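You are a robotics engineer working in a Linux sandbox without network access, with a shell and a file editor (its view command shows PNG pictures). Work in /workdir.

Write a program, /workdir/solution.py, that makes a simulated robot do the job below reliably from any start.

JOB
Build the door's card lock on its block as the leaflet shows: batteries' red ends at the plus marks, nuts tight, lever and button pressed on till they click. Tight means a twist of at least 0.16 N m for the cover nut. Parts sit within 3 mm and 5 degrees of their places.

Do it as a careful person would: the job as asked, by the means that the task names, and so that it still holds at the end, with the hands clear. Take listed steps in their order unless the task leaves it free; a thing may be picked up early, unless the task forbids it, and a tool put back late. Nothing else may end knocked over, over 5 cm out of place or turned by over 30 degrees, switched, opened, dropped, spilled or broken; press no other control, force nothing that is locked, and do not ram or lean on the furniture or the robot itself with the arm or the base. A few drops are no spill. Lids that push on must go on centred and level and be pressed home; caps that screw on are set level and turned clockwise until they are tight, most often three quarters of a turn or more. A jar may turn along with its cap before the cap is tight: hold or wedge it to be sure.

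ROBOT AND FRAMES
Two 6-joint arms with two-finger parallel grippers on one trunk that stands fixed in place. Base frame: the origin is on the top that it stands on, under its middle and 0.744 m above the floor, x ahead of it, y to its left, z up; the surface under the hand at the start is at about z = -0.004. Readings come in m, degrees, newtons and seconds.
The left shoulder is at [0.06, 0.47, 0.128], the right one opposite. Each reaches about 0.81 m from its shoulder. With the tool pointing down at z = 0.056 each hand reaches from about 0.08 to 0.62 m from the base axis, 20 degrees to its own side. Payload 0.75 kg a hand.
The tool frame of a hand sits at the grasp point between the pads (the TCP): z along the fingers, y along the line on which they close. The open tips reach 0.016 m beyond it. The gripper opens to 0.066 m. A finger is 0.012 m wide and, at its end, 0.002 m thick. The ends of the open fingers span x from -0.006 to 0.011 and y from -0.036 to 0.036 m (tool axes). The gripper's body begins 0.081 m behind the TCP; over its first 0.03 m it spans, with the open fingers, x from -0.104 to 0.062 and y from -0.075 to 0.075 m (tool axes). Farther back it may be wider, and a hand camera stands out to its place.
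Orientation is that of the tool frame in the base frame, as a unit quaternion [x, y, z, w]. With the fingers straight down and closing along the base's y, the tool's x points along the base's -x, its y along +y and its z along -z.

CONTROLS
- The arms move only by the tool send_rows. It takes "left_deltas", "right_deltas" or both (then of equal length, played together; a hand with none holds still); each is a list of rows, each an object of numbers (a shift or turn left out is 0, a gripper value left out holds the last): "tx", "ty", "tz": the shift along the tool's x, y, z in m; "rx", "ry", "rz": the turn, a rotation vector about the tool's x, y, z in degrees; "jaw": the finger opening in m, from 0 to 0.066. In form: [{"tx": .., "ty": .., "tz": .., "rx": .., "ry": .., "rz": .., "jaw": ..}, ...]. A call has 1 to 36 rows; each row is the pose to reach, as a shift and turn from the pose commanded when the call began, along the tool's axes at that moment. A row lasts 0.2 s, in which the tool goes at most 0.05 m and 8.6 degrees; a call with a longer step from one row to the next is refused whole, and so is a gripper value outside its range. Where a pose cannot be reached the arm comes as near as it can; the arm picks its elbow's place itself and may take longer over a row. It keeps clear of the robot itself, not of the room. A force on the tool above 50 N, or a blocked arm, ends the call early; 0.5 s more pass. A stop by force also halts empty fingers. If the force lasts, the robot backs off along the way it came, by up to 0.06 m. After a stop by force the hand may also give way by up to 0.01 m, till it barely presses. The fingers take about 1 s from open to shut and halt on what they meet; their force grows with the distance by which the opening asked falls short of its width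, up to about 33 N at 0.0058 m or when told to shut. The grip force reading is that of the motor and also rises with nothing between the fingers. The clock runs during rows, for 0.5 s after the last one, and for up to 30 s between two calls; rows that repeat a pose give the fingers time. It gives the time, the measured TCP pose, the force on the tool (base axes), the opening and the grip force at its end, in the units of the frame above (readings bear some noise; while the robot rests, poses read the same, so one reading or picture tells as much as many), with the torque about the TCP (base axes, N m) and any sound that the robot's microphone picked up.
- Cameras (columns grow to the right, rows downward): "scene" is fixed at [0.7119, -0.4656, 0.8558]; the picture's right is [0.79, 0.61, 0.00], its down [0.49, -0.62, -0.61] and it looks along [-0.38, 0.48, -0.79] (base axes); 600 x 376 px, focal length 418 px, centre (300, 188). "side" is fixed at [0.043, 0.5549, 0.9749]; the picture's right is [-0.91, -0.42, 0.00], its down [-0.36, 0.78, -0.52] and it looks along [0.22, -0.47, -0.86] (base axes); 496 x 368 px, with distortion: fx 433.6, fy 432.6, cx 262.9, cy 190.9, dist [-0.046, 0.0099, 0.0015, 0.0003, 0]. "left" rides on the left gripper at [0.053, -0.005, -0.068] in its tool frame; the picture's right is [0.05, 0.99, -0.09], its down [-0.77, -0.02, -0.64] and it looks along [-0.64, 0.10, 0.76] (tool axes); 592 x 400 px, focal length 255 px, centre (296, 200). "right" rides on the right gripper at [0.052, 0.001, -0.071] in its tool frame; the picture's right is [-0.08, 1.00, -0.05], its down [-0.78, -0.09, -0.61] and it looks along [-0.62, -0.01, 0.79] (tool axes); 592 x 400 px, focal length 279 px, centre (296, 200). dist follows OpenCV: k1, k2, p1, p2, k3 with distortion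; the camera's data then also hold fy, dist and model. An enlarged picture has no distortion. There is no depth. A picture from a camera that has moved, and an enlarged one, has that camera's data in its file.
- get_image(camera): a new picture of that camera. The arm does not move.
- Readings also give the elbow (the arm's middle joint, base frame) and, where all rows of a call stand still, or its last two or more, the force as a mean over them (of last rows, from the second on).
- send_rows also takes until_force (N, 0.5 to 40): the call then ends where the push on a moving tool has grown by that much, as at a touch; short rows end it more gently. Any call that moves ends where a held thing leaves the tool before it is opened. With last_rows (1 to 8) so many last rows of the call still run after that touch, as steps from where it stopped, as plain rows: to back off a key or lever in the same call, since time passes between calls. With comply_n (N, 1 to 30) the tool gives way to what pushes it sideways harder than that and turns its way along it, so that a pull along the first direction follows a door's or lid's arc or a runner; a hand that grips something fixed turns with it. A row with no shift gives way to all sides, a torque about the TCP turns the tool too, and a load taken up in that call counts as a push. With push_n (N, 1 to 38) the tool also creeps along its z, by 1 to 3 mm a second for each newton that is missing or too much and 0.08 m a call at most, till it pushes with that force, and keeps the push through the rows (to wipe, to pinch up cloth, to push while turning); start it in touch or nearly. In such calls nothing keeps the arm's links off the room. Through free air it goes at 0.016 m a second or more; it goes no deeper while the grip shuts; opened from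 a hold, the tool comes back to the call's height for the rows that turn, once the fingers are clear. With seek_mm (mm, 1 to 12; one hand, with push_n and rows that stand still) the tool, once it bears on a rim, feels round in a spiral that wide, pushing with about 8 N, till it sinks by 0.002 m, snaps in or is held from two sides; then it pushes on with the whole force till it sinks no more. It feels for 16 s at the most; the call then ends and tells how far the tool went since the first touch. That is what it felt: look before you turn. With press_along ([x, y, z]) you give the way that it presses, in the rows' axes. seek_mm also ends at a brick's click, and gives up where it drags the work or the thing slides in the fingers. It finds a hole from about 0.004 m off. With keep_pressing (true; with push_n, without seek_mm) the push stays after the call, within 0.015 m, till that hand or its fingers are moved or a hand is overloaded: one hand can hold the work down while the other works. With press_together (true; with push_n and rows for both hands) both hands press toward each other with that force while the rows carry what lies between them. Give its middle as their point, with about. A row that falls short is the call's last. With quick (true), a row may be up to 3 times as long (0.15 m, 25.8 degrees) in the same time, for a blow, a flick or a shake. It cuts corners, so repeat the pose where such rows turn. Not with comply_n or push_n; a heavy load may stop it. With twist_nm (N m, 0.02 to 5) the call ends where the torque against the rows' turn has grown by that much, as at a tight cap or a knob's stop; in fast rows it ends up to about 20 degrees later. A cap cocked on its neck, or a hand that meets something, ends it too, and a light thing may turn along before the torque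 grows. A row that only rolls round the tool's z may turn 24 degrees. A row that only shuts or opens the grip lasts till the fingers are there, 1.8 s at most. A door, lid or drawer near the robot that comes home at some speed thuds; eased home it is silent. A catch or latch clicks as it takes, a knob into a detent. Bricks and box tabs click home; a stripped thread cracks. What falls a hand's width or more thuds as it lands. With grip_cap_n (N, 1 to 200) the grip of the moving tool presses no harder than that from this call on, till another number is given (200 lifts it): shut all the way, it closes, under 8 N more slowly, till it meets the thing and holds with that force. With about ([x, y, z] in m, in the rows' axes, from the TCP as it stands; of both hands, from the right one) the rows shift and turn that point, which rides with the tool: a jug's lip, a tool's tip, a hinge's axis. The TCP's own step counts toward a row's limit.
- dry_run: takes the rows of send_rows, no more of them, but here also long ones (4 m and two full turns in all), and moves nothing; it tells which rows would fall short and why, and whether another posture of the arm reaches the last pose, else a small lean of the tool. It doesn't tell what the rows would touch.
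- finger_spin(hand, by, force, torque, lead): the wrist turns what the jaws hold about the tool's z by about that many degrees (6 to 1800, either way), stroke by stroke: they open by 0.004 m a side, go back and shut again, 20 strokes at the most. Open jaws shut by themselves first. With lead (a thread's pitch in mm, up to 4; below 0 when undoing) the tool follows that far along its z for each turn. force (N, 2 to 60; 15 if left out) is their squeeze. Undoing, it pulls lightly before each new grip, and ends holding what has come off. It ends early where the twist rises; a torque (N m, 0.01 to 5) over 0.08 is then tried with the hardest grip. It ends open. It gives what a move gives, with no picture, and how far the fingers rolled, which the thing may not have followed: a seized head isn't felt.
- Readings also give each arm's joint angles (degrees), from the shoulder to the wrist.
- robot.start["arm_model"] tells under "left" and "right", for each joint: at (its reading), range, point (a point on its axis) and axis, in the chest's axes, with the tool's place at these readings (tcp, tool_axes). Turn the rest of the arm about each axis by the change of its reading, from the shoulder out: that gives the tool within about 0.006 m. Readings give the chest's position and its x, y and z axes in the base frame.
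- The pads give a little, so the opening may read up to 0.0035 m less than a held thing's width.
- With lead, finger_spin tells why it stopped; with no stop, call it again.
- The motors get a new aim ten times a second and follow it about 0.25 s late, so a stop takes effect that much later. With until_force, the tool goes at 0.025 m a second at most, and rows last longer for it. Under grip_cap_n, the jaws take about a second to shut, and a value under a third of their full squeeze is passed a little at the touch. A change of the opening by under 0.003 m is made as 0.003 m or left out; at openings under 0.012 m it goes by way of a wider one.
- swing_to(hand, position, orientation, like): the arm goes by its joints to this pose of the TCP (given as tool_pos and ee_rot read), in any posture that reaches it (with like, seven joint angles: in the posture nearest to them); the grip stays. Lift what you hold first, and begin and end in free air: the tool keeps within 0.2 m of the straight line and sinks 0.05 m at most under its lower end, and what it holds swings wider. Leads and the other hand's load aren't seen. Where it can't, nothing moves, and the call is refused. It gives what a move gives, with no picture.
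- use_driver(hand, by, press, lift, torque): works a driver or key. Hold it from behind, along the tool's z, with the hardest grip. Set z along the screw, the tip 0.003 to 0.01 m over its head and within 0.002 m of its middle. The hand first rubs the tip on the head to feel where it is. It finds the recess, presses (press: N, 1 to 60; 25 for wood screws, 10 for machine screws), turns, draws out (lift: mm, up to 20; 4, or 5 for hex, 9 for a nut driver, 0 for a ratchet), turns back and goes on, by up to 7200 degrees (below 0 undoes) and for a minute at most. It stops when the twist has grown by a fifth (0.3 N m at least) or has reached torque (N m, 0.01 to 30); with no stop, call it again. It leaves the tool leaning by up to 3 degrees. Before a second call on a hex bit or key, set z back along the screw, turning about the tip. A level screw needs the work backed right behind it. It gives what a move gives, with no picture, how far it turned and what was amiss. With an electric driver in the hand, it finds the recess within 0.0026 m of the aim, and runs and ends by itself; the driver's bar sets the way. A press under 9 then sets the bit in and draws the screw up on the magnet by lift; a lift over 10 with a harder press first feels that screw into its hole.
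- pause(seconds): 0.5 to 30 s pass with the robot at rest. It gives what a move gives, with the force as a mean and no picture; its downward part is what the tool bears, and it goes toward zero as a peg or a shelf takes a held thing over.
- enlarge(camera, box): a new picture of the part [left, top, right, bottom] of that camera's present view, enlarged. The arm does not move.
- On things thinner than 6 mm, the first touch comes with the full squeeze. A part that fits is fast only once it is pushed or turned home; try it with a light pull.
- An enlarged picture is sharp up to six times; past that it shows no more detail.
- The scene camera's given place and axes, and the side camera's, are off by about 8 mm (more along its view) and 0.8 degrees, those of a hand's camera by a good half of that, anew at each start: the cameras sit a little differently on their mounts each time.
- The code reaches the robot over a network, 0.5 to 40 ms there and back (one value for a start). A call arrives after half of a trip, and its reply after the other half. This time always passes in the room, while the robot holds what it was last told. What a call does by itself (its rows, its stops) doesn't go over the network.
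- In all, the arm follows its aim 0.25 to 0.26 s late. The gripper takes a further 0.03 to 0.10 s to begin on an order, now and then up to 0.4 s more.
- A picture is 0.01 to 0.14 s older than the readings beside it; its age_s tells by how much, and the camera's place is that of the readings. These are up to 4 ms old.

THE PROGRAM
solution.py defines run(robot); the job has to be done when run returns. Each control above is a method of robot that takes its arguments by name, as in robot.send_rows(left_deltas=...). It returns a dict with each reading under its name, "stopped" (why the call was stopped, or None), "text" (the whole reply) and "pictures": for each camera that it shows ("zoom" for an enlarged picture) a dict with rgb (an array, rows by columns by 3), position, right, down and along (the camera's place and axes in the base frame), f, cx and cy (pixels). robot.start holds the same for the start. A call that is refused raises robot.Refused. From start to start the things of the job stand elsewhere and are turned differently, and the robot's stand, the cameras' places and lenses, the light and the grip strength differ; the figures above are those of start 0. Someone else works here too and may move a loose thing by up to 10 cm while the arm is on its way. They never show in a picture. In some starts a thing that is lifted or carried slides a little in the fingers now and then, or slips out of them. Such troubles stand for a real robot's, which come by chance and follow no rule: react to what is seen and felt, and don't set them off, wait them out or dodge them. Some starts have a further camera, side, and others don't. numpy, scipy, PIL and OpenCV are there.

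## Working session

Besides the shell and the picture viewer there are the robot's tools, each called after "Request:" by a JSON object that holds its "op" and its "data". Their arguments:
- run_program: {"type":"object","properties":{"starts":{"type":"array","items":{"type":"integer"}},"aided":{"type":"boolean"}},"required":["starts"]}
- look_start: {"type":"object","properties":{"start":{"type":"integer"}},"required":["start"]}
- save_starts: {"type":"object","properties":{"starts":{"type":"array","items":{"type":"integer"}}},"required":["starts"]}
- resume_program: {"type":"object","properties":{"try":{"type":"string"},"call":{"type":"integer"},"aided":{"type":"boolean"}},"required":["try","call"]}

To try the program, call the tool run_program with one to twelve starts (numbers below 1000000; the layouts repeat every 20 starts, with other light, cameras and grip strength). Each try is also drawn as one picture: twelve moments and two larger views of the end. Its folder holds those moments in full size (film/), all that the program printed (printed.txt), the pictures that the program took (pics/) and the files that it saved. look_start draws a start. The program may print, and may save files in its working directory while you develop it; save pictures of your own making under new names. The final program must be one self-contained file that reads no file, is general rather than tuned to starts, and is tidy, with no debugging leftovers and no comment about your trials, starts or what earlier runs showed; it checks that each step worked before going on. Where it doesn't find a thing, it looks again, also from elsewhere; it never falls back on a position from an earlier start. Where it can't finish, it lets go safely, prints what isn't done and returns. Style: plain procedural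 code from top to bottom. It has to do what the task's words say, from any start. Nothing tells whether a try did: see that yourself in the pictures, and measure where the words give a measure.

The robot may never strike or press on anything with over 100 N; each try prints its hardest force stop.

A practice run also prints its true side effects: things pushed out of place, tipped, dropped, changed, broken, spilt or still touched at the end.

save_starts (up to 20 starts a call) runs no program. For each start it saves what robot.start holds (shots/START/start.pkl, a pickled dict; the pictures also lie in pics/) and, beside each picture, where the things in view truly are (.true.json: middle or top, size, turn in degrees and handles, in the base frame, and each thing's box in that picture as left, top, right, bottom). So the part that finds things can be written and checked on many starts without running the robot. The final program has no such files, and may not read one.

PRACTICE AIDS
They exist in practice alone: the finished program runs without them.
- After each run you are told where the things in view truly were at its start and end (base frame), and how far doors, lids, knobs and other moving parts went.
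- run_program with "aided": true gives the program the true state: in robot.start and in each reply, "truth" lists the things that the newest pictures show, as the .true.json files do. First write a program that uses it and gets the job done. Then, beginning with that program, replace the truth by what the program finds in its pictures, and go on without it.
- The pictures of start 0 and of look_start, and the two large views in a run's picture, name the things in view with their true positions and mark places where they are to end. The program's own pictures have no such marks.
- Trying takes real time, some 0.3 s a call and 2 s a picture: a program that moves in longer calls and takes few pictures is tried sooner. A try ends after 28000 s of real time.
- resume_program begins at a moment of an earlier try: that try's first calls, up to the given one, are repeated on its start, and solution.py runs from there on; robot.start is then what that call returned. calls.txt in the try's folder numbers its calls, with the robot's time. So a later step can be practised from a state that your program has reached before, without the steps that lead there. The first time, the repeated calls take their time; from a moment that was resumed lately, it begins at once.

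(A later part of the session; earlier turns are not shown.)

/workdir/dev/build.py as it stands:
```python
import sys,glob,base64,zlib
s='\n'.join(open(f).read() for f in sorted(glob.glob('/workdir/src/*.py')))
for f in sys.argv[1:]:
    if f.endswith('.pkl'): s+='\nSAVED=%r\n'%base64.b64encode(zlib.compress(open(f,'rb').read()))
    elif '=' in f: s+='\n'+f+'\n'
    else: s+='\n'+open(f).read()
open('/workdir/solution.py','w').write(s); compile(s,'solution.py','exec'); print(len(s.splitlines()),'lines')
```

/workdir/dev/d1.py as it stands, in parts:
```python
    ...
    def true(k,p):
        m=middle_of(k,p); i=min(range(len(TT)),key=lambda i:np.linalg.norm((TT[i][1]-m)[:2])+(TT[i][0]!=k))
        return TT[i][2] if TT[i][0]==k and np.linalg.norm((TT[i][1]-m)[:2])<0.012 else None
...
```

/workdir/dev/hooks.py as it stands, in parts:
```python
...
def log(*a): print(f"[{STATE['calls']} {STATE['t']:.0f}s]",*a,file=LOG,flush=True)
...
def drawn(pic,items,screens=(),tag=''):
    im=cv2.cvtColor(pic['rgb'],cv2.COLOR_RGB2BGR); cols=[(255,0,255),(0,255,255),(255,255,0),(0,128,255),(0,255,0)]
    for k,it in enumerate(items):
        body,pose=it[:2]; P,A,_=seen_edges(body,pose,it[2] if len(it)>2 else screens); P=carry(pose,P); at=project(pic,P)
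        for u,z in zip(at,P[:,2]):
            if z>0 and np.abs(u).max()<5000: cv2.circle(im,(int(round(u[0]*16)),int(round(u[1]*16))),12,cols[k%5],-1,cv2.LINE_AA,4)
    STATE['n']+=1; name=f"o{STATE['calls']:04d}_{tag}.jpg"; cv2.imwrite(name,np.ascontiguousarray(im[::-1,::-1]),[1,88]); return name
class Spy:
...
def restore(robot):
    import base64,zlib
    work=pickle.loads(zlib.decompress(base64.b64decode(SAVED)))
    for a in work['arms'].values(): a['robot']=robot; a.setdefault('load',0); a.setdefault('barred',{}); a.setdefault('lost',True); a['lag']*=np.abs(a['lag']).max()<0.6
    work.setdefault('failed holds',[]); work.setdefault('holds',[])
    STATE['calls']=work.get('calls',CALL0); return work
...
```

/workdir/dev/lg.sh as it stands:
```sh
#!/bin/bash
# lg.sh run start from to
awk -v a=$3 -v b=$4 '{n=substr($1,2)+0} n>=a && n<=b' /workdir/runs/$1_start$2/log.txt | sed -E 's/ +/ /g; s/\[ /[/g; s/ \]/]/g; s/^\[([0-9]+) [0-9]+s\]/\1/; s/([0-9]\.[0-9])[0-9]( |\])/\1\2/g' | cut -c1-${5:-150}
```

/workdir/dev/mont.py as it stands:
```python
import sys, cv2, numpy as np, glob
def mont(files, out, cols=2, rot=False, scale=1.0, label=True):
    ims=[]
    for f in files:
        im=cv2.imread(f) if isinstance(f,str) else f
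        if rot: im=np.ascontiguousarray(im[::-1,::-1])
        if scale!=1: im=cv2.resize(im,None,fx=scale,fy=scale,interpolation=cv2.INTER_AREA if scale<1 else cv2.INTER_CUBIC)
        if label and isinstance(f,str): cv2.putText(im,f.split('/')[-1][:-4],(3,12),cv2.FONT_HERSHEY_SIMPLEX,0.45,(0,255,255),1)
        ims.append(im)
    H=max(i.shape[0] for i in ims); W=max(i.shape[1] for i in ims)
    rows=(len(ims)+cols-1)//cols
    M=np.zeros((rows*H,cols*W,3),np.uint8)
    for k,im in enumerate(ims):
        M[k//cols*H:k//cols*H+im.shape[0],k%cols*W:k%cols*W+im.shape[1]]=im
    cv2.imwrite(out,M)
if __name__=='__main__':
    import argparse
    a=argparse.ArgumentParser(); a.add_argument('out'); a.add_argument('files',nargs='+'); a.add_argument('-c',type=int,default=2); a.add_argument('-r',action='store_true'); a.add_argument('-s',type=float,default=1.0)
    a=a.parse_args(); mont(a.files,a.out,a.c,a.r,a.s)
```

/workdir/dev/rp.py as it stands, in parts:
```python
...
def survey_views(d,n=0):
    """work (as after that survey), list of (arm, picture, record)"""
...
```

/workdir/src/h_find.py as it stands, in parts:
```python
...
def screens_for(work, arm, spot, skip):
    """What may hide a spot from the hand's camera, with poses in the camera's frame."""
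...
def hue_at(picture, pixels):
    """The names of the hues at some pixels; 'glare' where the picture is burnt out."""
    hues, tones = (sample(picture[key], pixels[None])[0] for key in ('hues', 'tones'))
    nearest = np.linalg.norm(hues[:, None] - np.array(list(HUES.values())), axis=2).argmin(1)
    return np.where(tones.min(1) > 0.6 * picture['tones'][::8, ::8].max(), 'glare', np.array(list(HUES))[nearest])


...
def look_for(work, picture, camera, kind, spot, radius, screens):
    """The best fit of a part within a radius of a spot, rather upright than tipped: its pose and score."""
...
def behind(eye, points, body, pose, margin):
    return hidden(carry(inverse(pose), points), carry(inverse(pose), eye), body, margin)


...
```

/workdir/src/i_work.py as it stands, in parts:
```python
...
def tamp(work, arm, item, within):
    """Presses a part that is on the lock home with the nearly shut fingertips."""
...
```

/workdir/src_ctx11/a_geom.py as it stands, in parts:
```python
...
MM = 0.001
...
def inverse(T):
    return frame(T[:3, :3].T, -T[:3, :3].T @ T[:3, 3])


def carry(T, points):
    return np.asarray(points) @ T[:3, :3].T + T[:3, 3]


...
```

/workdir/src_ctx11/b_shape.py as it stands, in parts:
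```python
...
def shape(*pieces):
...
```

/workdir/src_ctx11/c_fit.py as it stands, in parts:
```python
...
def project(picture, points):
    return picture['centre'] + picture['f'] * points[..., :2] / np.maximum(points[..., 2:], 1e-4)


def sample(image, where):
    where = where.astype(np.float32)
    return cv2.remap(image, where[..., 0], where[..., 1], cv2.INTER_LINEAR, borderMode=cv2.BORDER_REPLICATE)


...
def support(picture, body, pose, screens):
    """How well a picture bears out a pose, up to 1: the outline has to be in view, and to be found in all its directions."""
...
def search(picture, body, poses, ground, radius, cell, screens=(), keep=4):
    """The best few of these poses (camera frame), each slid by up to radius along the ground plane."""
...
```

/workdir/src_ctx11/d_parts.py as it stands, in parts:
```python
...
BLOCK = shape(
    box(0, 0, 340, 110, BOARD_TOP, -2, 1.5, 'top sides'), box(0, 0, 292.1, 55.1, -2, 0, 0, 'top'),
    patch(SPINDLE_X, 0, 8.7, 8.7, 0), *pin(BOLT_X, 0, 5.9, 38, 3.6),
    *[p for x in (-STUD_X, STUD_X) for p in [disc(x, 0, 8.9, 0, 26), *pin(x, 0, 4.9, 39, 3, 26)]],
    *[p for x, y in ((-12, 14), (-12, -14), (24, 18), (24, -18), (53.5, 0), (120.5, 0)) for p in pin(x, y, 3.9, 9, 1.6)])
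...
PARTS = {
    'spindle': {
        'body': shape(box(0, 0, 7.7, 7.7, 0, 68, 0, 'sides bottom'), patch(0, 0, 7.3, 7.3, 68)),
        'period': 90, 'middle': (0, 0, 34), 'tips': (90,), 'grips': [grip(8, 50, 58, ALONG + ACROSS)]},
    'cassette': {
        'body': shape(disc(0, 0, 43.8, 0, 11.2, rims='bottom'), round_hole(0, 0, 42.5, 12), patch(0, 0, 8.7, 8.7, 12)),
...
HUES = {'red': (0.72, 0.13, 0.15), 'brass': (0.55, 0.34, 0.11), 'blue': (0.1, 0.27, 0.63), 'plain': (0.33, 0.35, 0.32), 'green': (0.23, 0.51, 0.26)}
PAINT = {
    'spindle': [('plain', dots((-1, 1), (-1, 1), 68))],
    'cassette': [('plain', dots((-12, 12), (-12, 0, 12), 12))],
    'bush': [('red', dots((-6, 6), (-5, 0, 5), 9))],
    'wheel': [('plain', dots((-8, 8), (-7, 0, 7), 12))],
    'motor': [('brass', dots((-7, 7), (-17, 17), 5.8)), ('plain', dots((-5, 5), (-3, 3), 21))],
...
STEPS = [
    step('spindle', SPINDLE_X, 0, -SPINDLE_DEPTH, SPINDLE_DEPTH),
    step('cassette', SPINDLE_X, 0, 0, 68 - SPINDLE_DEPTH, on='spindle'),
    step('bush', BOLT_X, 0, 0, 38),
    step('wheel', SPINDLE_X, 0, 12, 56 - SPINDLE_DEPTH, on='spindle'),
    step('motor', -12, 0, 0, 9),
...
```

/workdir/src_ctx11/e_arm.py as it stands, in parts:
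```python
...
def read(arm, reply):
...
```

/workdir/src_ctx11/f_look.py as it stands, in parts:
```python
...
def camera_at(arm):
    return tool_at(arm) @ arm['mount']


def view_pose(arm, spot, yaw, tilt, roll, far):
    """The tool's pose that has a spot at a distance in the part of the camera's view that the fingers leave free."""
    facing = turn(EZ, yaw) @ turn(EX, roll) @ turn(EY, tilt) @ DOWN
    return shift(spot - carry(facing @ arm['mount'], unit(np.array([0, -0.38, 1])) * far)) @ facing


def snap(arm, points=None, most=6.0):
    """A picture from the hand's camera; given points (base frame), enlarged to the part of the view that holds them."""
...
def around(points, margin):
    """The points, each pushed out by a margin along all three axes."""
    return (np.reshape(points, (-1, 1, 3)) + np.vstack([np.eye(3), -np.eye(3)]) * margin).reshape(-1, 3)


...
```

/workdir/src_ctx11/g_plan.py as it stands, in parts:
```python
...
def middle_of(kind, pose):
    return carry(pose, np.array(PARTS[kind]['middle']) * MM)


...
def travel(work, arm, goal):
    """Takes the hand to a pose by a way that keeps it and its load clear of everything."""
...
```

```bash
cd /workdir && awk '/STEP 13/,0' runs/049_start134/log.txt | grep -v "glide\|travel\|jaw\|feel\|relax\|lock share" | sed -E 's/ +/ /g; s/\[ /[/g; s/^\[([0-9]+) [0-9]+s\]/\1/; s/([0-9]\.[0-9])[0-9]( |\])/\1\2/g' | cut -c1-120 | head -64
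```

```text
771 STEP 13 lever cpu 100
771 plan lever left w 22.0 tilt -16 direct q [85. 7. 126. -44. 55. -56.] cpu 0.1
774 measure lever True share 0.4 moved [0.1 0.0 -0.9 -1.9 5.1 -0.2 ] tilt 13.3 rest 0.9
776 measure lever True share 0.3 moved [-0.1 0.1 -0.0 -0.6 0.1 -0.1] tilt 13.4 rest 0.8
782 held share 0.32/0.4 open 21.4 moved [0.7 0.1 -0.0 -0.0 9.8 0.4 ]
782 TROUBLE the lever can't be put in as it is held ['do_step', 'bring', 'insert']
786 held share 0.39/0.4 open 21.4 moved [0.4 -0.1 -1.6 0.1 1.0 0.0]
794 STEP 13 lever cpu 102
794 plan lever right w 22.0 tilt -16 direct q [74. 31. 80. -16. 64. -106.] cpu 0.3
797 measure lever True share 0.4 moved [-3.6 1.1 7.3 1.1 -17.2 0.2] tilt 17.3 rest 1.1
797 plan lever right w 22.0 tilt -16 direct q [82. 30. 88. -38. 61. -86.] cpu 0.3
799 measure lever True share 0.5 moved [1.3 0.3 -1.6 -1.0 2.3 0.0] tilt 15.0 rest 0.3
801 measure lever True share 0.4 moved [-1.5 0.2 1.7 1.0 -2.3 -0. ] tilt 17.3 rest 1.2
807 held share 0.60/0.6 open 21.4 moved [0.1 0.2 0.1 -0.0 -0.1 -0.0]
809 held share 0.58/0.5 open 21.4 moved [-0.5 -0.0 0.0 0.1 0.1 0.1]
811 held share 0.58/0.5 open 21.4 moved [-0.0 -0.0 0.0 0.0 0.0 0.0]
816 PRESS 4.5 err [-1.0 0.1 1.4 -0.2 -0.3 0.3] F [-1.5 -2.4 8.7]
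817 PRESS 11.5 err [-2.8 0.2 -0.3 -0.4 -0.1 0.4] F [-5.1 -7.7 16.3]
818 PRESS 17.5 err [-3.2 -0.0 -2.2 -0.3 -0.1 0.3] F [-1.8 -2.5 27.5]
823 SEATED lever share 0.13/0.4 score 0.4 off [-0.8 -1.1 -0.1 7.0 -0.5 0.1] False
831 PRESS 8 err [-1.2 -0.9 -0.3 -0.1 -0.2 0.1] F [-2.8 -3. 13. ]
832 PRESS 16 err [-1.2 -0.7 -0.2 -0.3 -0.1 0.1] F [-0.6 0.7 24.7]
833 PRESS 23 err [-1.2 -0.8 0. -0.3 -0.1 0.1] F [-2.1 -2. 30.6]
834 PRESS 29 err [-1.4 -1.0 -0.1 -0.4 -0.0 0.1 ] F [2.1 4.4 40.3]
838 SEATED lever share 0.13/0.4 score 0.4 off [-0.4 -1.6 0.3 8. 0.4 0.0] False
844 PRESS 8 err [0.9 -0.7 -0.0 -0.0 -0.3 0.0] F [2.9 2.9 14. ]
845 PRESS 16 err [0.9 -0.9 -0.2 -0.0 -0.3 -0.0] F [2.9 3.7 25.7]
846 PRESS 23 err [1.2 -0.4 -0.3 0.0 -0.4 0.0] F [3.2 5.5 34.9]
847 PRESS 29 err [0.9 -0.7 -0. -0.1 -0.5 0.1 ] F [-2.3 -4.5 38.3]
848 PRESS 34 err [1.4 -0.7 0.1 -0.0 -0.5 0.0] F [2.2 3.6 45.7]
852 SEATED lever share 0.12/0.4 score 0.4 off [-1. -1.6 0.0 7.8 0.8 0.1] False
861 PRESS 8 err [1.8 1.0 0.1 0.3 -0.4 0.0] F [-0.1 -1.2 13.9]
862 PRESS 16 err [1.8 0.7 -0.0 0.3 -0.4 0.0] F [7.5 12.1 30.3]
863 PRESS 23 err [1.7 0.6 -0.0 0.1 -0.4 -0.0] F [2.1 4.5 33.9]
864 PRESS 29 err [1.6 0.4 0. 0.1 -0.4 -0.0] F [1. 0.8 38. ]
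865 PRESS 34 err [2.1 0.8 -0.3 0.2 -0.6 0.0] F [0.4 -1.9 44.3]
869 SEATED lever share 0.08/0.4 score 0.4 off [-0.7 -1.0 0.2 7.2 -2.7 0.2] False
875 PRESS 8 err [2.3 -0.7 -0.0 -0.1 -0.3 0.0] F [0. 0.3 13.5]
876 PRESS 16 err [2.4 -1. -0.1 -0.2 -0.2 0.0] F [2.8 5.7 24.7]
877 PRESS 23 err [2.4 -1. -0.1 -0.2 -0.2 0.0] F [1.1 -0.8 32. ]
878 reply send_rows {} None heard: snap
878 PRESS 29 err [3.6 -1.0 -0.5 -0.1 -0.4 0.0] F [4.7 4.9 36.7]
880 PRESS 2.5 err [3.2 -1.7 0.3 -0.3 -0.2 -0.2] F [-3.5 -8. 2.9]
882 TROUBLE the lever won't go home ['do_step']
882 STEP 13 lever cpu 115
882 plan lever right w 22.0 tilt -16 direct q [64. 37. 58. -21. 77. -119.] cpu 0.2
885 measure lever False share 0.0 moved [0. 0. 0. 0. 0. 0.] tilt 7.8 rest 72.2
885 TROUBLE the lever is not where it was ['do_step', 'bring', 'take_hold']
885 STEP 13 lever cpu 116
937 FOUND 17 views cpu 18 lever NONE
937 TROUBLE no lever was found ['do_step', 'next_part']
937 STEP 13 lever cpu 134
990 FOUND 17 views cpu 19 lever NONE
990 TROUBLE no lever was found ['do_step', 'next_part']
990 STEP 13 lever cpu 153
1043 FOUND 17 views cpu 19 lever NONE
1043 TROUBLE no lever was found ['do_step', 'next_part']
1044 END cpu 172
```

```bash
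cd /workdir; rm -f v/a.png; ls runs/049_start136 | grep -E "^o05[2-7]" | tr '\n' ' '; dev/lg.sh 049 136 437 547 130 | grep -v "glide\|travel"; python3 dev/mont.py v/a.png runs/049_start136/o05{47,61,74}_c_battery.jpg runs/049_start132/o0505_c_battery.jpg runs/049_start131/o0390_c_battery.jpg runs/049_start134/o0838_c_lever.jpg -c 3 -s 0.8
```

```text
o0523_m_battery.jpg o0525_m_battery.jpg o0533_h_battery.jpg o0535_h_battery.jpg o0537_h_battery.jpg o0547_c.jpg o0547_c_battery.jpg o0550_c.jpg o0561_c.jpg o0561_c_battery.jpg o0564_c.jpg o0574_c.jpg o0574_c_battery.jpg o0577_m_cover.jpg o0579_m_cover.jpg 437 lock share 0.48/0.4 trim [-0.4 -0.0 0.5 0.1 -0. -0.0]
437 SEATED battery share 0.54/0.5 score 0.5 off [-0.1 0.3 0.0 -0. 0.0 -0.0] False
437 STEP 9 battery cpu 70
470 jaw 30.0 -> 30.6 tips 52.2 F [0.8 0.3 -5.8]
497 plan battery right w 14.0 tilt -16 ('via', array([0.13, -0. , -0.])) q [14. 43. 67. 24. 70. 39.] cpu 9.1
500 measure battery True share 0.7 moved [0.0 0.2 -0.3 -0.3 -0.4 0.0] tilt 0.0 rest -0.6
502 measure battery True share 0.7 moved [0.0 0.1 -0.0 0. 0. -0.2] tilt 0.0 rest -0.6
507 jaw 0.0 -> 13.0 tips -54.8 F [-11.8 -2. 0.5]
508 feel err [0.8 0.1 0.7 -0.0 -0.3 0.0] F [8.6 2. -4.7] z 25.9
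510 held share 0.82/0.8 open 13.0 moved [-0.3 -0.0 -0.1 0.1 0.1 -0.3]
513 held share 0.87/0.8 open 13.0 moved [-0.0 -0.0 0.0 0. 0.0 -0.0]
515 feel err [0.4 -1.5 2.1 -0.0 0.0 -0.2] F [-0.6 -4.7 7.3] z 15.0
516 relax moved [0.1 -0.1 0.1 -0.0 -0.0 -0.0] F [1.4 1.6 -0.6]
517 jaw 19.0 -> 19.0 tips -53.0 F [1.4 4.9 0.2]
518 feel err [0.0 -0.4 -0.5 -0.1 0.0 0.1] F [2.5 10.4 -4.2] z 28.3
521 plan battery right w 14.0 tilt 0 direct q [81. 31. 85. 3. 61. 81.] cpu 0.1
523 measure battery True share 0.6 moved [0.8 -2.2 0.8 -0. -0.1 -0.3] tilt 0.1 rest 0.8
525 measure battery True share 0.6 moved [-0.2 0.0 0.1 0. 0.1 0.0] tilt 0.0 rest 1.0
530 jaw 0.0 -> 12.5 tips -50.1 F [1.2 7.3 0.5]
531 feel err [0.2 -1.1 0.1 -0.2 -0.1 0.1] F [-0.2 1. -6.2] z 30.5
533 held share 0.87/0.8 open 12.5 moved [-0.0 -0.0 -0.1 0.0 -0.0 -0.0]
535 held share 0.66/0.6 open 12.5 moved [0.0 0.0 -0.1 -0.0 0.0 0.0]
535 lock share 0.55/0.5 trim [-0.6 -1.5 -1.1 -0.0 -0.0 0.3]
537 held share 0.73/0.7 open 12.5 moved [0.0 -0.0 -0.0 0. 0.1 0.0]
537 lock share 0.54/0.0 trim [0.0 -0.1 -0.0 0. -0. -0.0]
540 feel err [-0.2 2.2 2.5 0.1 -0.2 0.1] F [1. 2.7 6.] z 87.1
541 feel err [-0.1 2.3 3.8 0.3 -0.1 0.2] F [0.4 2.4 6.1] z 86.6
542 PRESS 2 err [-0.7 1.8 2.3 0.3 -0.1 0.2] F [0.9 1. 7.9]
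543 relax moved [0.1 -0.1 0.8 -0.0 0.0 -0.1] F [-5.2 -5. -2.4]
544 jaw 19.0 -> 18.6 tips 17.6 F [2.4 2.9 0.2]
545 feel err [0.4 0.5 0.9 0.0 0.2 -0.0] F [0.9 0.8 -4.] z 101.0
547 lock share 0.48/0.4 trim [0.2 0.1 -0.1 0.0 0.0 0.0]
547 SEATED battery share 0.36/0.4 score 0.3 off [0.2 -0.6 0.0 -0. 0.0 1.4] False
```

View /workdir/v/a.png

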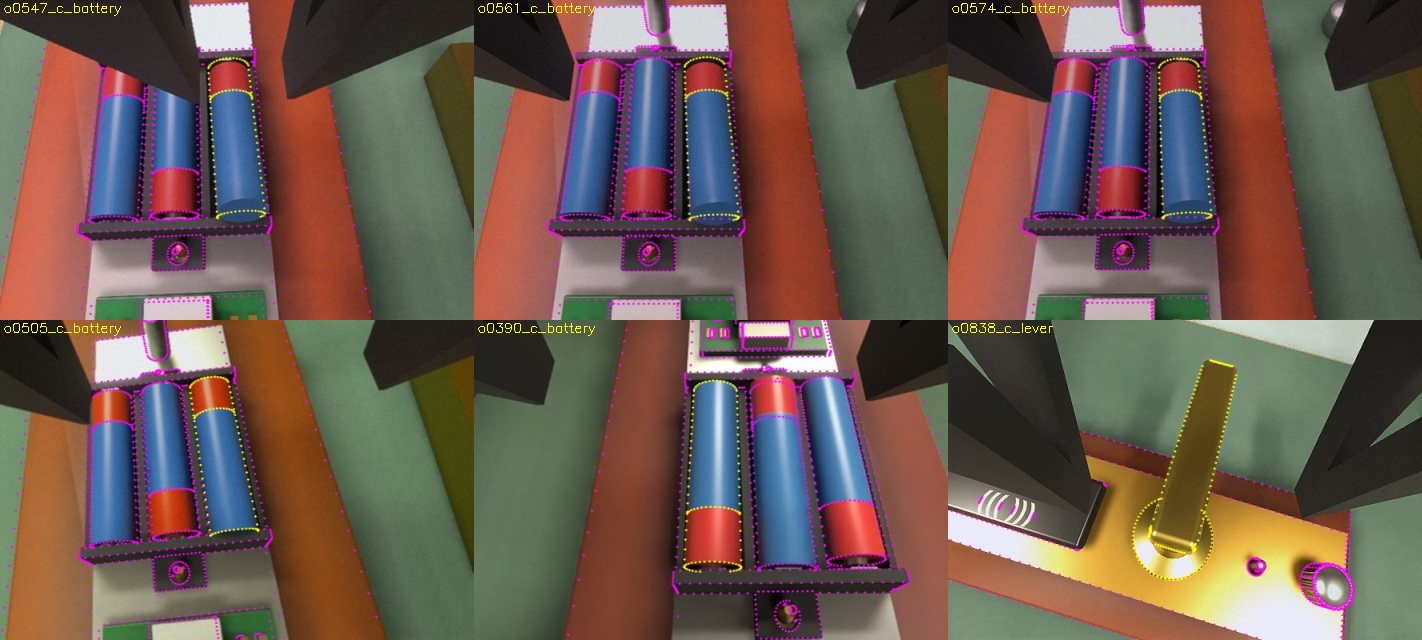

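```bash
cd /workdir && grep -n "def holder_shape" -A10 src/d_parts.py; ls runs/049_start136/state_5*; cat > dev/x8.py <<'EOF'
def truth_of(robot,name):
    t=robot.get_image(camera='right').get('truth') or []
    print([ (np.round(np.array(o.get('middle'))*1000,1).tolist(),{k:v for k,v in o.items() if k in('size','tilt')}) for o in t if name in o.get('name','')])
def run(robot):
    robot=Spy(robot); work=restore(robot); STATE['work']=work
    for i in work['items']:
        if i['step']: i['step']=next(s for s in STEPS if s['kind']==i['kind'] and np.allclose(s['seat'][:2,3],i['step']['seat'][:2,3],atol=0.003))
    try: EXP(robot,work)
    except Exception: print(traceback.format_exc())
EOF
cat > dev/e1.py <<'EOF'
def EXP(robot,work):
    arm=work['arms']['right']; item=next(i for i in work['items'] if i['step'] is STEPS[9]); truth_of(robot,'lock battery')
    spot=middle_of('battery',item['pose'])
    for yaw,tilt in ((0,-30),(60,-30),(180,-10)):
        try:
            travel(work,arm,view_pose(arm,spot,yaw,tilt,0,0.15)); drawn(snap(arm,around(spot,32*MM)),[],tag='v')
        except Trouble as e: print(e)
    for x in (-17,17):
        PARTS['battery']['top']['at']=np.array([x,0,14])*MM
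        tamp(work,arm,item,-5*MM); truth_of(robot,'lock battery'); drawn(snap(arm,around(spot,32*MM)),[],tag='v')
EOF
python3 dev/build.py dev/hooks.py dev/x8.py dev/e1.py runs/049_start136/state_574_10.pkl
```

```text
32:def holder_shape():
33-    pieces = [box(0, 0, 54.4, 54, 0, 3.7, 0, 'bottom')]
34-    for side in (1, -1):
35-        pieces += [box(side * 27.25, 0, 2.6, 54.1, 0, 15.4), box(0, side * 26.2, 52, 1.7, 0, 10.3, 0, 'top'),
36-                   box(0, side * 8.9, 52, 2.45, 0, 10.1, 0, 'top'), box(side * 33.2, 0, 9.2, 15.2, 0, 3.3, 0, 'top'),
37-                   round_hole(side * 33.5, 0, 6, 3.3)]
38-    for y, plus in ((SLOT_PITCH, 17.2), (0, -17.2), (-SLOT_PITCH, 17.2)):
39-        pieces += [patch(plus, y, 13.5, 11.2, 3.8), patch(-plus, y, 8.4, 2.2, 3.8)]
40-    return shape(*pieces)
41-
42-
runs/049_start136/state_574_10.pkl
2297 lines
```

Request:
{"op": "resume_program", "data": {"try": "049_start136", "call": 574, "aided": true}}

```text
start 136: the program ran to its end; ended at 742 s after 1 calls; force stops 0; side effects: none; picture: runs/050_start136/film.png
truly, at the start (base frame, m): square spindle middle [0.449, 0.232, 0.042], turned 71.0 degrees; spring cassette middle [0.503, 0.346, 0.014], turned 79.0 degrees; clutch wheel middle [0.364, 0.203, 0.014], turned -143.0 degrees; bolt bush middle [0.23, -0.354, 0.015], turned 113.0 degrees; lock motor middle [0.321, 0.267, 0.019], turned 152.0 degrees; reader circuit middle [0.167, 0.094, 0.015], turned 17.0 degrees; battery holder middle [0.37, -0.424, 0.011], turned -160.0 degrees; lock battery middle [0.543, -0.252, 0.004], turned -36.0 degrees; lock battery middle [0.48, -0.237, 0.015], turned -97.0 degrees; lock battery middle [0.233, -0.27, 0.015], turned -159.0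 degrees; lock cover middle [0.251, 0.014, 0.029], turned 90.0 degrees; cover nut middle [0.287, -0.17, 0.017], turned -44.0 degrees; cover nut middle [0.295, 0.341, 0.017], turned -87.0 degrees; bolt button middle [0.324, -0.355, 0.02], turned -178.0 degrees; lock lever middle [0.246, 0.296, 0.026], turned -172.0 degrees; lock block middle [0.396, -0.007, 0.05], turned -91.0 degrees
truly, at the end (base frame, m): square spindle middle [0.396, 0.048, 0.068], turned 88.0 degrees; spring cassette middle [0.396, 0.048, 0.06], turned -1.0 degrees; clutch wheel middle [0.397, 0.048, 0.072], turned -3.0 degrees; bolt bush middle [0.397, 0.096, 0.061], turned 65.0 degrees; lock motor middle [0.396, 0.006, 0.065], turned -91.0 degrees; reader circuit middle [0.395, -0.031, 0.063], turned -91.0 degrees; battery holder middle [0.395, -0.093, 0.062], turned -91.0 degrees; lock battery middle [0.377, -0.092, 0.07], turned -89.0 degrees; lock battery middle [0.396, -0.093, 0.064], turned 89.0 degrees; lock battery middle [0.413, -0.094, 0.065], turned -91.0 degrees; lock cover middle [0.251, 0.014, 0.029], turned 90.0 degrees; cover nut middle [0.287, -0.17, 0.017], turned -44.0 degrees; cover nut middle [0.295, 0.342, 0.017], turned -87.0 degrees; bolt button middle [0.325, -0.355, 0.02], turned -178.0 degrees; lock lever middle [0.246, 0.296, 0.026], turned -172.0 degrees; lock block middle [0.396, -0.007, 0.05], turned -91.0 degrees
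Traceback (most recent call last):
  File "solution.py", line 2283, in run
    try: EXP(robot,work)
         ~~~^^^^^^^^^^^^
  File "solution.py", line 2287, in EXP
    arm=work['arms']['right']; item=next(i for i in work['items'] if i['step'] is STEPS[9]); truth_of(robot,'lock battery')
                                                                                             ~~~~~~~~^^^^^^^^^^^^^^^^^^^^^^
  File "solution.py", line 2278, in truth_of
    print([ (np.round(np.array(o.get('middle'))*1000,1).tolist(),{k:v for k,v in o.items() if k in('size','tilt')}) for o in t if name in o.get('name','')])
                      ~~~~~~~~~~~~~~~~~~~~~~~~~^~~~~
TypeError: unsupported operand type(s) for *: 'NoneType' and 'int'
```

```bash
cd /workdir && python3 -c "
import json,glob
f=sorted(glob.glob('shots/0/pics/*.true.json'))[0]; t=json.load(open(f)); t=t if isinstance(t,list) else t.get('things',t); print(str(t[0])[:400])"; python3 - <<'EOF'
s=open('/workdir/dev/x8.py').read().split('\n')
s[2]="    print('TRUE',[np.round(np.array(next(v for k,v in o.items() if 'middle' in k or 'pos' in k or 'cent' in k))*1000,1).tolist() for o in t if name in o.get('name','')])"
open('/workdir/dev/x8.py','w').write('\n'.join(s))
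EOF
python3 dev/build.py dev/hooks.py dev/x8.py dev/e1.py runs/049_start136/state_574_10.pkl
```

```text
{'name': 'square spindle', 'centre': [0.427, 0.303, 0.041], 'size': [0.008, 0.008, 0.068], 'yaw': -14.0, 'tilt': 0, 'foot_top_z': [0.007, 0.075], 'box': [374, 126, 403, 154]}
2297 lines
```

```bash
cd /workdir && python3 - <<'EOF'
s=open('/workdir/dev/x8.py').read().split('\n')
s[2]="    print('TRUE',[(np.round(np.array(o['centre'])*1000,1).tolist(),o['tilt']) for o in t if name in o.get('name','')])"
open('/workdir/dev/x8.py','w').write('\n'.join(s))
EOF
python3 dev/build.py dev/hooks.py dev/x8.py dev/e1.py runs/049_start136/state_574_10.pkl
```

```text
2297 lines
```

Request:
{"op": "resume_program", "data": {"try": "049_start136", "call": 574, "aided": true}}

```text
start 136: the program ran to its end; ended at 797 s after 36 calls; force stops 2, the hardest at 53 N; side effects: none; picture: runs/051_start136/film.png
truly, at the start (base frame, m): square spindle middle [0.449, 0.232, 0.042], turned 71.0 degrees; spring cassette middle [0.503, 0.346, 0.014], turned 79.0 degrees; clutch wheel middle [0.364, 0.203, 0.014], turned -143.0 degrees; bolt bush middle [0.23, -0.354, 0.015], turned 113.0 degrees; lock motor middle [0.321, 0.267, 0.019], turned 152.0 degrees; reader circuit middle [0.167, 0.094, 0.015], turned 17.0 degrees; battery holder middle [0.37, -0.424, 0.011], turned -160.0 degrees; lock battery middle [0.543, -0.252, 0.004], turned -36.0 degrees; lock battery middle [0.48, -0.237, 0.015], turned -97.0 degrees; lock battery middle [0.233, -0.27, 0.015], turned -159.0 degrees; lock cover middle [0.251, 0.014, 0.029], turned 90.0 degrees; cover nut middle [0.287, -0.17, 0.017], turned -44.0 degrees; cover nut middle [0.295, 0.341, 0.017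], turned -87.0 degrees; bolt button middle [0.324, -0.355, 0.02], turned -178.0 degrees; lock lever middle [0.246, 0.296, 0.026], turned -172.0 degrees; lock block middle [0.396, -0.007, 0.05], turned -91.0 degrees
truly, at the end (base frame, m): square spindle middle [0.396, 0.048, 0.068], turned 88.0 degrees; spring cassette middle [0.396, 0.048, 0.06], turned -1.0 degrees; clutch wheel middle [0.397, 0.048, 0.072], turned -3.0 degrees; bolt bush middle [0.397, 0.096, 0.061], turned 65.0 degrees; lock motor middle [0.396, 0.006, 0.065], turned -91.0 degrees; reader circuit middle [0.395, -0.031, 0.063], turned -91.0 degrees; battery holder middle [0.394, -0.095, 0.062], turned -90.0 degrees; lock battery middle [0.377, -0.095, 0.064], turned -89.0 degrees; lock battery middle [0.395, -0.094, 0.064], turned 90.0 degrees; lock battery middle [0.413, -0.095, 0.065], turned -90.0 degrees; lock cover middle [0.251, 0.014, 0.029], turned 90.0 degrees; cover nut middle [0.287, -0.17, 0.017], turned -44.0 degrees; cover nut middle [0.295, 0.342, 0.017], turned -87.0 degrees; bolt button middle [0.325, -0.355, 0.02], turned -178.0 degrees; lock lever middle [0.246, 0.296, 0.026], turned -172.0 degrees; lock block middle [0.396, -0.007, 0.05], turned -91.0 degrees
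TRUE [([377.0, -92.0, 70.0], 144), ([396.0, -93.0, 64.0], 11), ([413.0, -94.0, 65.0], 9)]
TRUE [([377.0, -95.0, 64.0], 128), ([395.0, -94.0, 64.0], 11), ([413.0, -95.0, 65.0], 9)]
TRUE [([377.0, -95.0, 64.0], 125), ([395.0, -94.0, 64.0], 11), ([413.0, -95.0, 65.0], 9)]
```

```bash
cd /workdir && d=$(ls -d runs/*_start136 | tail -1); grep PRESS $d/log.txt | cut -c1-120; rm -f v/a.png; python3 dev/mont.py v/a.png $d/o*_v.jpg -c 3 -s 0.8
```

```text
[587 770s]   PRESS 8 err [ 3.74  0.36  9.52  1.18 -1.06 -0.16] F [ 0.4  0.1 21.8]
[588 771s]   PRESS 16 err [ 3.25  0.36  9.14  1.12 -1.14 -0.14] F [ 3.4  2.  35.4]
[589 772s]   PRESS 23 err [ 0.57 -1.92 -1.15 -0.34 -0.08  0.07] F [1.9 3.8 5.5]
[602 788s]   PRESS 8 err [-1.89 -2.4  -1.43 -0.56  0.19 -0.15] F [0.1 1.4 9.4]
[603 789s]   PRESS 16 err [-1.31 -2.3  -0.42 -0.49  0.13  0.05] F [-2.1 -1.3 24.2]
[604 791s]   PRESS 23 err [-1.31 -2.2  -0.2  -0.49  0.13  0.05] F [-0.2 -0.4 33.8]
[605 792s]   PRESS 29 err [-1.38 -2.5   0.71 -0.54 -0.09 -0.09] F [-2.8 -4.6  1. ]
```

View /workdir/v/a.png

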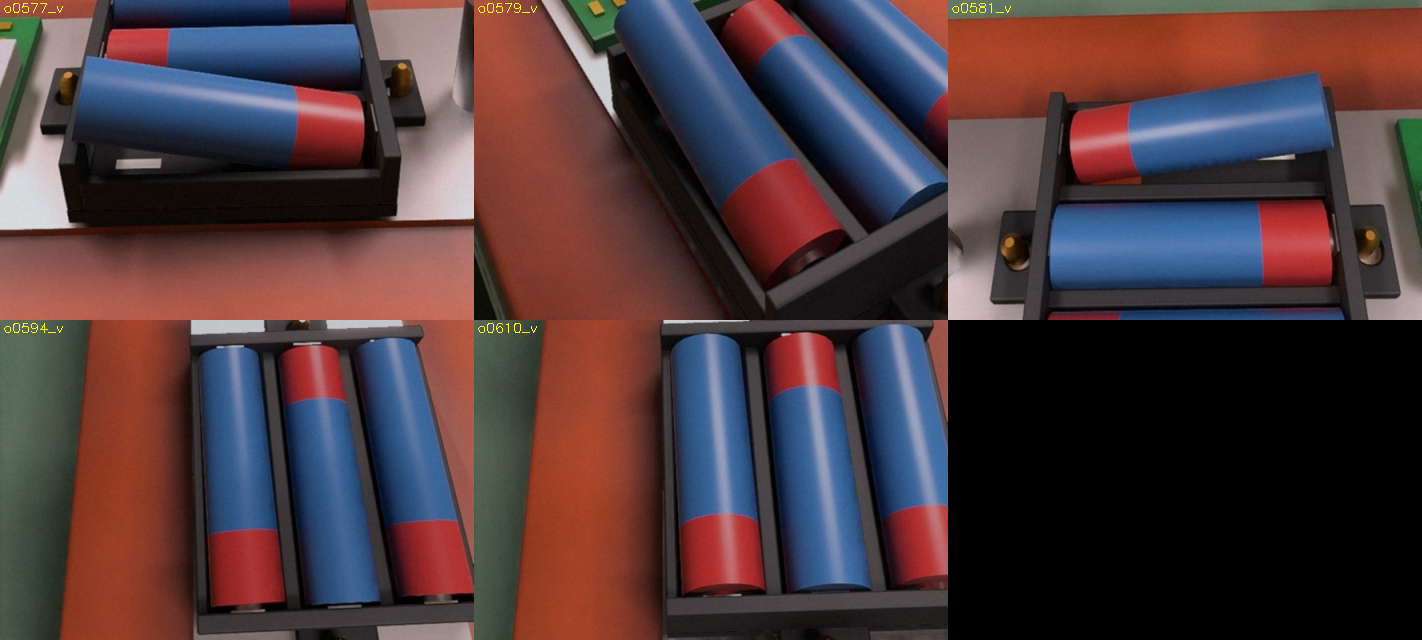

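```bash
cd /workdir; dev/lg.sh 049 136 536 540 110 | grep -v share; python3 - <<'EOF'
import glob,re,numpy as np
R=[]
for f in glob.glob('/workdir/runs/04[239]_*/log.txt'):
    L=[l for l in open(f) if 'reply' not in l]; kind=None
    for i,l in enumerate(L):
        if 'STEP' in l: kind=l.split()[4]
        if 'lock share' in l and i+3<len(L) and 'glide' in L[i+1] and 'glide' in L[i+2] and 'feel' in L[i+3]:
            R.append((kind,[np.hypot(*map(float,re.search(r'err \[(.*?)\]',L[i+k]).group(1).split()[:2])) for k in (1,2,3)]))
for k in ('battery',None):
    a=np.array([r[1] for r in R if k in (None,r[0])]); print(k,len(a),np.percentile(a,[50,90,99],axis=0).T.round(1).tolist())
EOF
cat > dev/t7.py <<'EOF'
exec(open('/workdir/dev/rp.py').read())
work,V=survey_views('runs/049_start122'); spot=np.array([0.361,0.317,0.009]); ims=[]
for i in work['items']:
    if i['kind']=='button': i['pose']=None
for arm,pic,v in V:
    cam=camera_at(arm); u=project(pic,carry(inverse(cam),spot[None]))[0]; h,w=pic['rgb'].shape[:2]
    if 40<u[0]<w-40 and 40<u[1]<h-40:
        sc=screens_for(work,arm,spot,()); p,s=look_for(work,pic,cam,'bush',spot,0.01,sc)
        if p is None: continue
        seen=inverse(cam)@p; px=project(pic,carry(seen,PAINT['bush'][0][1]))
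        print(v['file'],'score %.2f'%s,'sup %.2f'%support(pic,PARTS['bush']['body'],seen,sc),hue_at(pic,px)[:3],sample(pic['hues'],px[None])[0].mean(0).round(2),'median hue',np.median(pic['hues'].reshape(-1,3),0).round(2))
        ims.append(cv2.resize(pic['rgb'][int(u[1])-40:int(u[1])+40,int(u[0])-40:int(u[0])+40],None,fx=2.5,fy=2.5))
cv2.imwrite('v/a.png',np.hstack(ims)[...,::-1])
EOF
rm -f v/a.png; python3 dev/t7.py; grep -n "def prepare" -A12 src/c_fit.py
```

```text
536 glide err [-0.8 -0.3 -0.7 0.2 0.0 0.1] F [1.4 2.4 2.9] z 97.4
538 glide err [-0.9 -0.6 -0.3 -0.1 0.2 0.0] F [-6. -8. -0.6] z 94.6
539 glide err [0.2 1.9 0.9 -0.0 -0.2 -0.0] F [-3.6 -2.9 0.1] z 93.4
540 feel err [-0.2 2.2 2.5 0.1 -0.2 0.1] F [1. 2.7 6.] z 87.1
battery 125 [[0.8, 1.5, 1.9], [0.7, 1.3, 2.2], [0.8, 1.7, 2.8]]
None 661 [[0.8, 1.6, 2.9], [0.7, 1.5, 2.5], [0.6, 1.5, 2.8]]
v0048_pan.jpg score 0.28 sup 0.69 ['brass' 'brass' 'brass'] [0.61 0.25 0.14] median hue [0.31 0.36 0.3 ]
4:def prepare(picture):
5-    """A picture made ready for edge work, its tones in proportion to the light."""
6-    tones = cv2.GaussianBlur((picture['rgb'].astype(np.float32) / 255) ** 2, (0, 0), 0.8)
7-    return {'rgb': picture['rgb'], 'tones': tones, 'hues': (tones + 0.002) / (tones.sum(2, keepdims=True) + 0.006), 'f': picture['f'],
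8-            'centre': np.array([picture['cx'] - 0.5, picture['cy'] - 0.5])}
9-
10-
11-def project(picture, points):
12-    return picture['centre'] + picture['f'] * points[..., :2] / np.maximum(points[..., 2:], 1e-4)
13-
14-
15-def sample(image, where):
16-    where = where.astype(np.float32)
```

View /workdir/v/a.png

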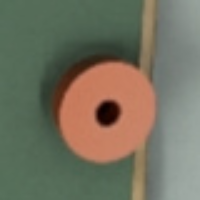

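```bash
cd /workdir && cat > dev/hu.py <<'EOF'
exec(open('/workdir/dev/rp.py').read())
R={}
for d in sorted(glob.glob('runs/038_*')+glob.glob('runs/04[1239]_*')):
    try: work,V=survey_views(d)
    except Exception as e: continue
    for arm,pic,v in V:
        cam=camera_at(arm); h,w=pic['rgb'].shape[:2]
        for i in work['items']:
            if i['pose'] is None: continue
            for hue,pts in PAINT[i['kind']]:
                P=carry(i['pose'],pts); u=project(pic,carry(inverse(cam),P))
                if (u>5).all() and (u<(w-5,h*0.75)).all() and not behind(cam[:3,3],P,BLOCK,work['block'],0.003).any():
                    R.setdefault((i['kind'],hue),[]).append((d[5:],np.median(sample(pic['hues'],u[None])[0],0)))
pickle.dump(R,open('data/hues.pkl','wb'))
for k,r in sorted(R.items(),key=lambda kv:kv[0][1]):
    per={}
    for d,h in r: per.setdefault(d,[]).append(h)
    a=np.array([np.median(h,0) for h in per.values()]); print(k,len(a),np.percentile(a,[0,5,50,95,100],axis=0).T.round(2).tolist())
im=np.full((500,800,3),255,np.uint8); C={'red':(0,0,255),'brass':(0,160,200),'blue':(255,0,0),'plain':(90,90,90)}
for k,r in R.items():
    for d,h in r: cv2.circle(im,(int(h[0]*900),int(499-h[1]*900)),2 if k[0] in('bush','button') else 1,(255,0,255) if k[0]=='bush' else (0,140,0) if k[0]=='button' else C[k[1]],-1)
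for n,h in HUES.items(): cv2.drawMarker(im,(int(h[0]*900),int(499-h[1]*900)),(0,0,0),0,25,2)
for x in range(1,9): cv2.putText(im,'.%d'%x,(x*90-8,495),0,.4,(0,0,0)); cv2.putText(im,'.%d'%x,(0,503-x*90),0,.4,(0,0,0))
cv2.imwrite('v/a.png',im)
EOF
rm -f v/a.png; python3 dev/hu.py | sed 's/0\.\([0-9][0-9]\)[0-9]*/.\1/g' | grep -v plain
```

```text
('battery', 'blue') 60 [[.08, .09, .12, .17, .21], [.24, .25, .29, .32, .33], [.48, .54, .58, .64, .66]]
('lever', 'brass') 40 [[.34, .38, .57, .67, 0.7], [.25, 0.3, .35, 0.4, .42], [.02, .03, .08, .25, .32]]
('motor', 'brass') 52 [[.37, .47, .58, .67, .71], [.26, 0.3, .35, 0.4, .44], [.01, .01, .06, .15, .26]]
('cover', 'brass') 17 [[.51, .53, .57, .62, .63], [0.3, .32, .36, .39, 0.4], [.02, .03, .07, .09, .11]]
('button', 'brass') 59 [[.34, .37, .51, .62, .68], [.25, .29, .35, 0.4, .41], [.04, .05, .13, .28, 0.3]]
('battery', 'red') 60 [[.69, .72, .79, .88, .91], [.06, .08, .12, .16, .18], [.02, .03, .09, .16, .16]]
('bush', 'red') 58 [[.35, .57, .72, .88, .93], [.05, .06, .15, .25, .36], [.01, .05, .13, .22, .29]]
('holder', 'red') 59 [[.53, .67, .76, .84, .88], [.09, .09, .13, .19, .27], [.02, .05, .11, .17, 0.2]]
```

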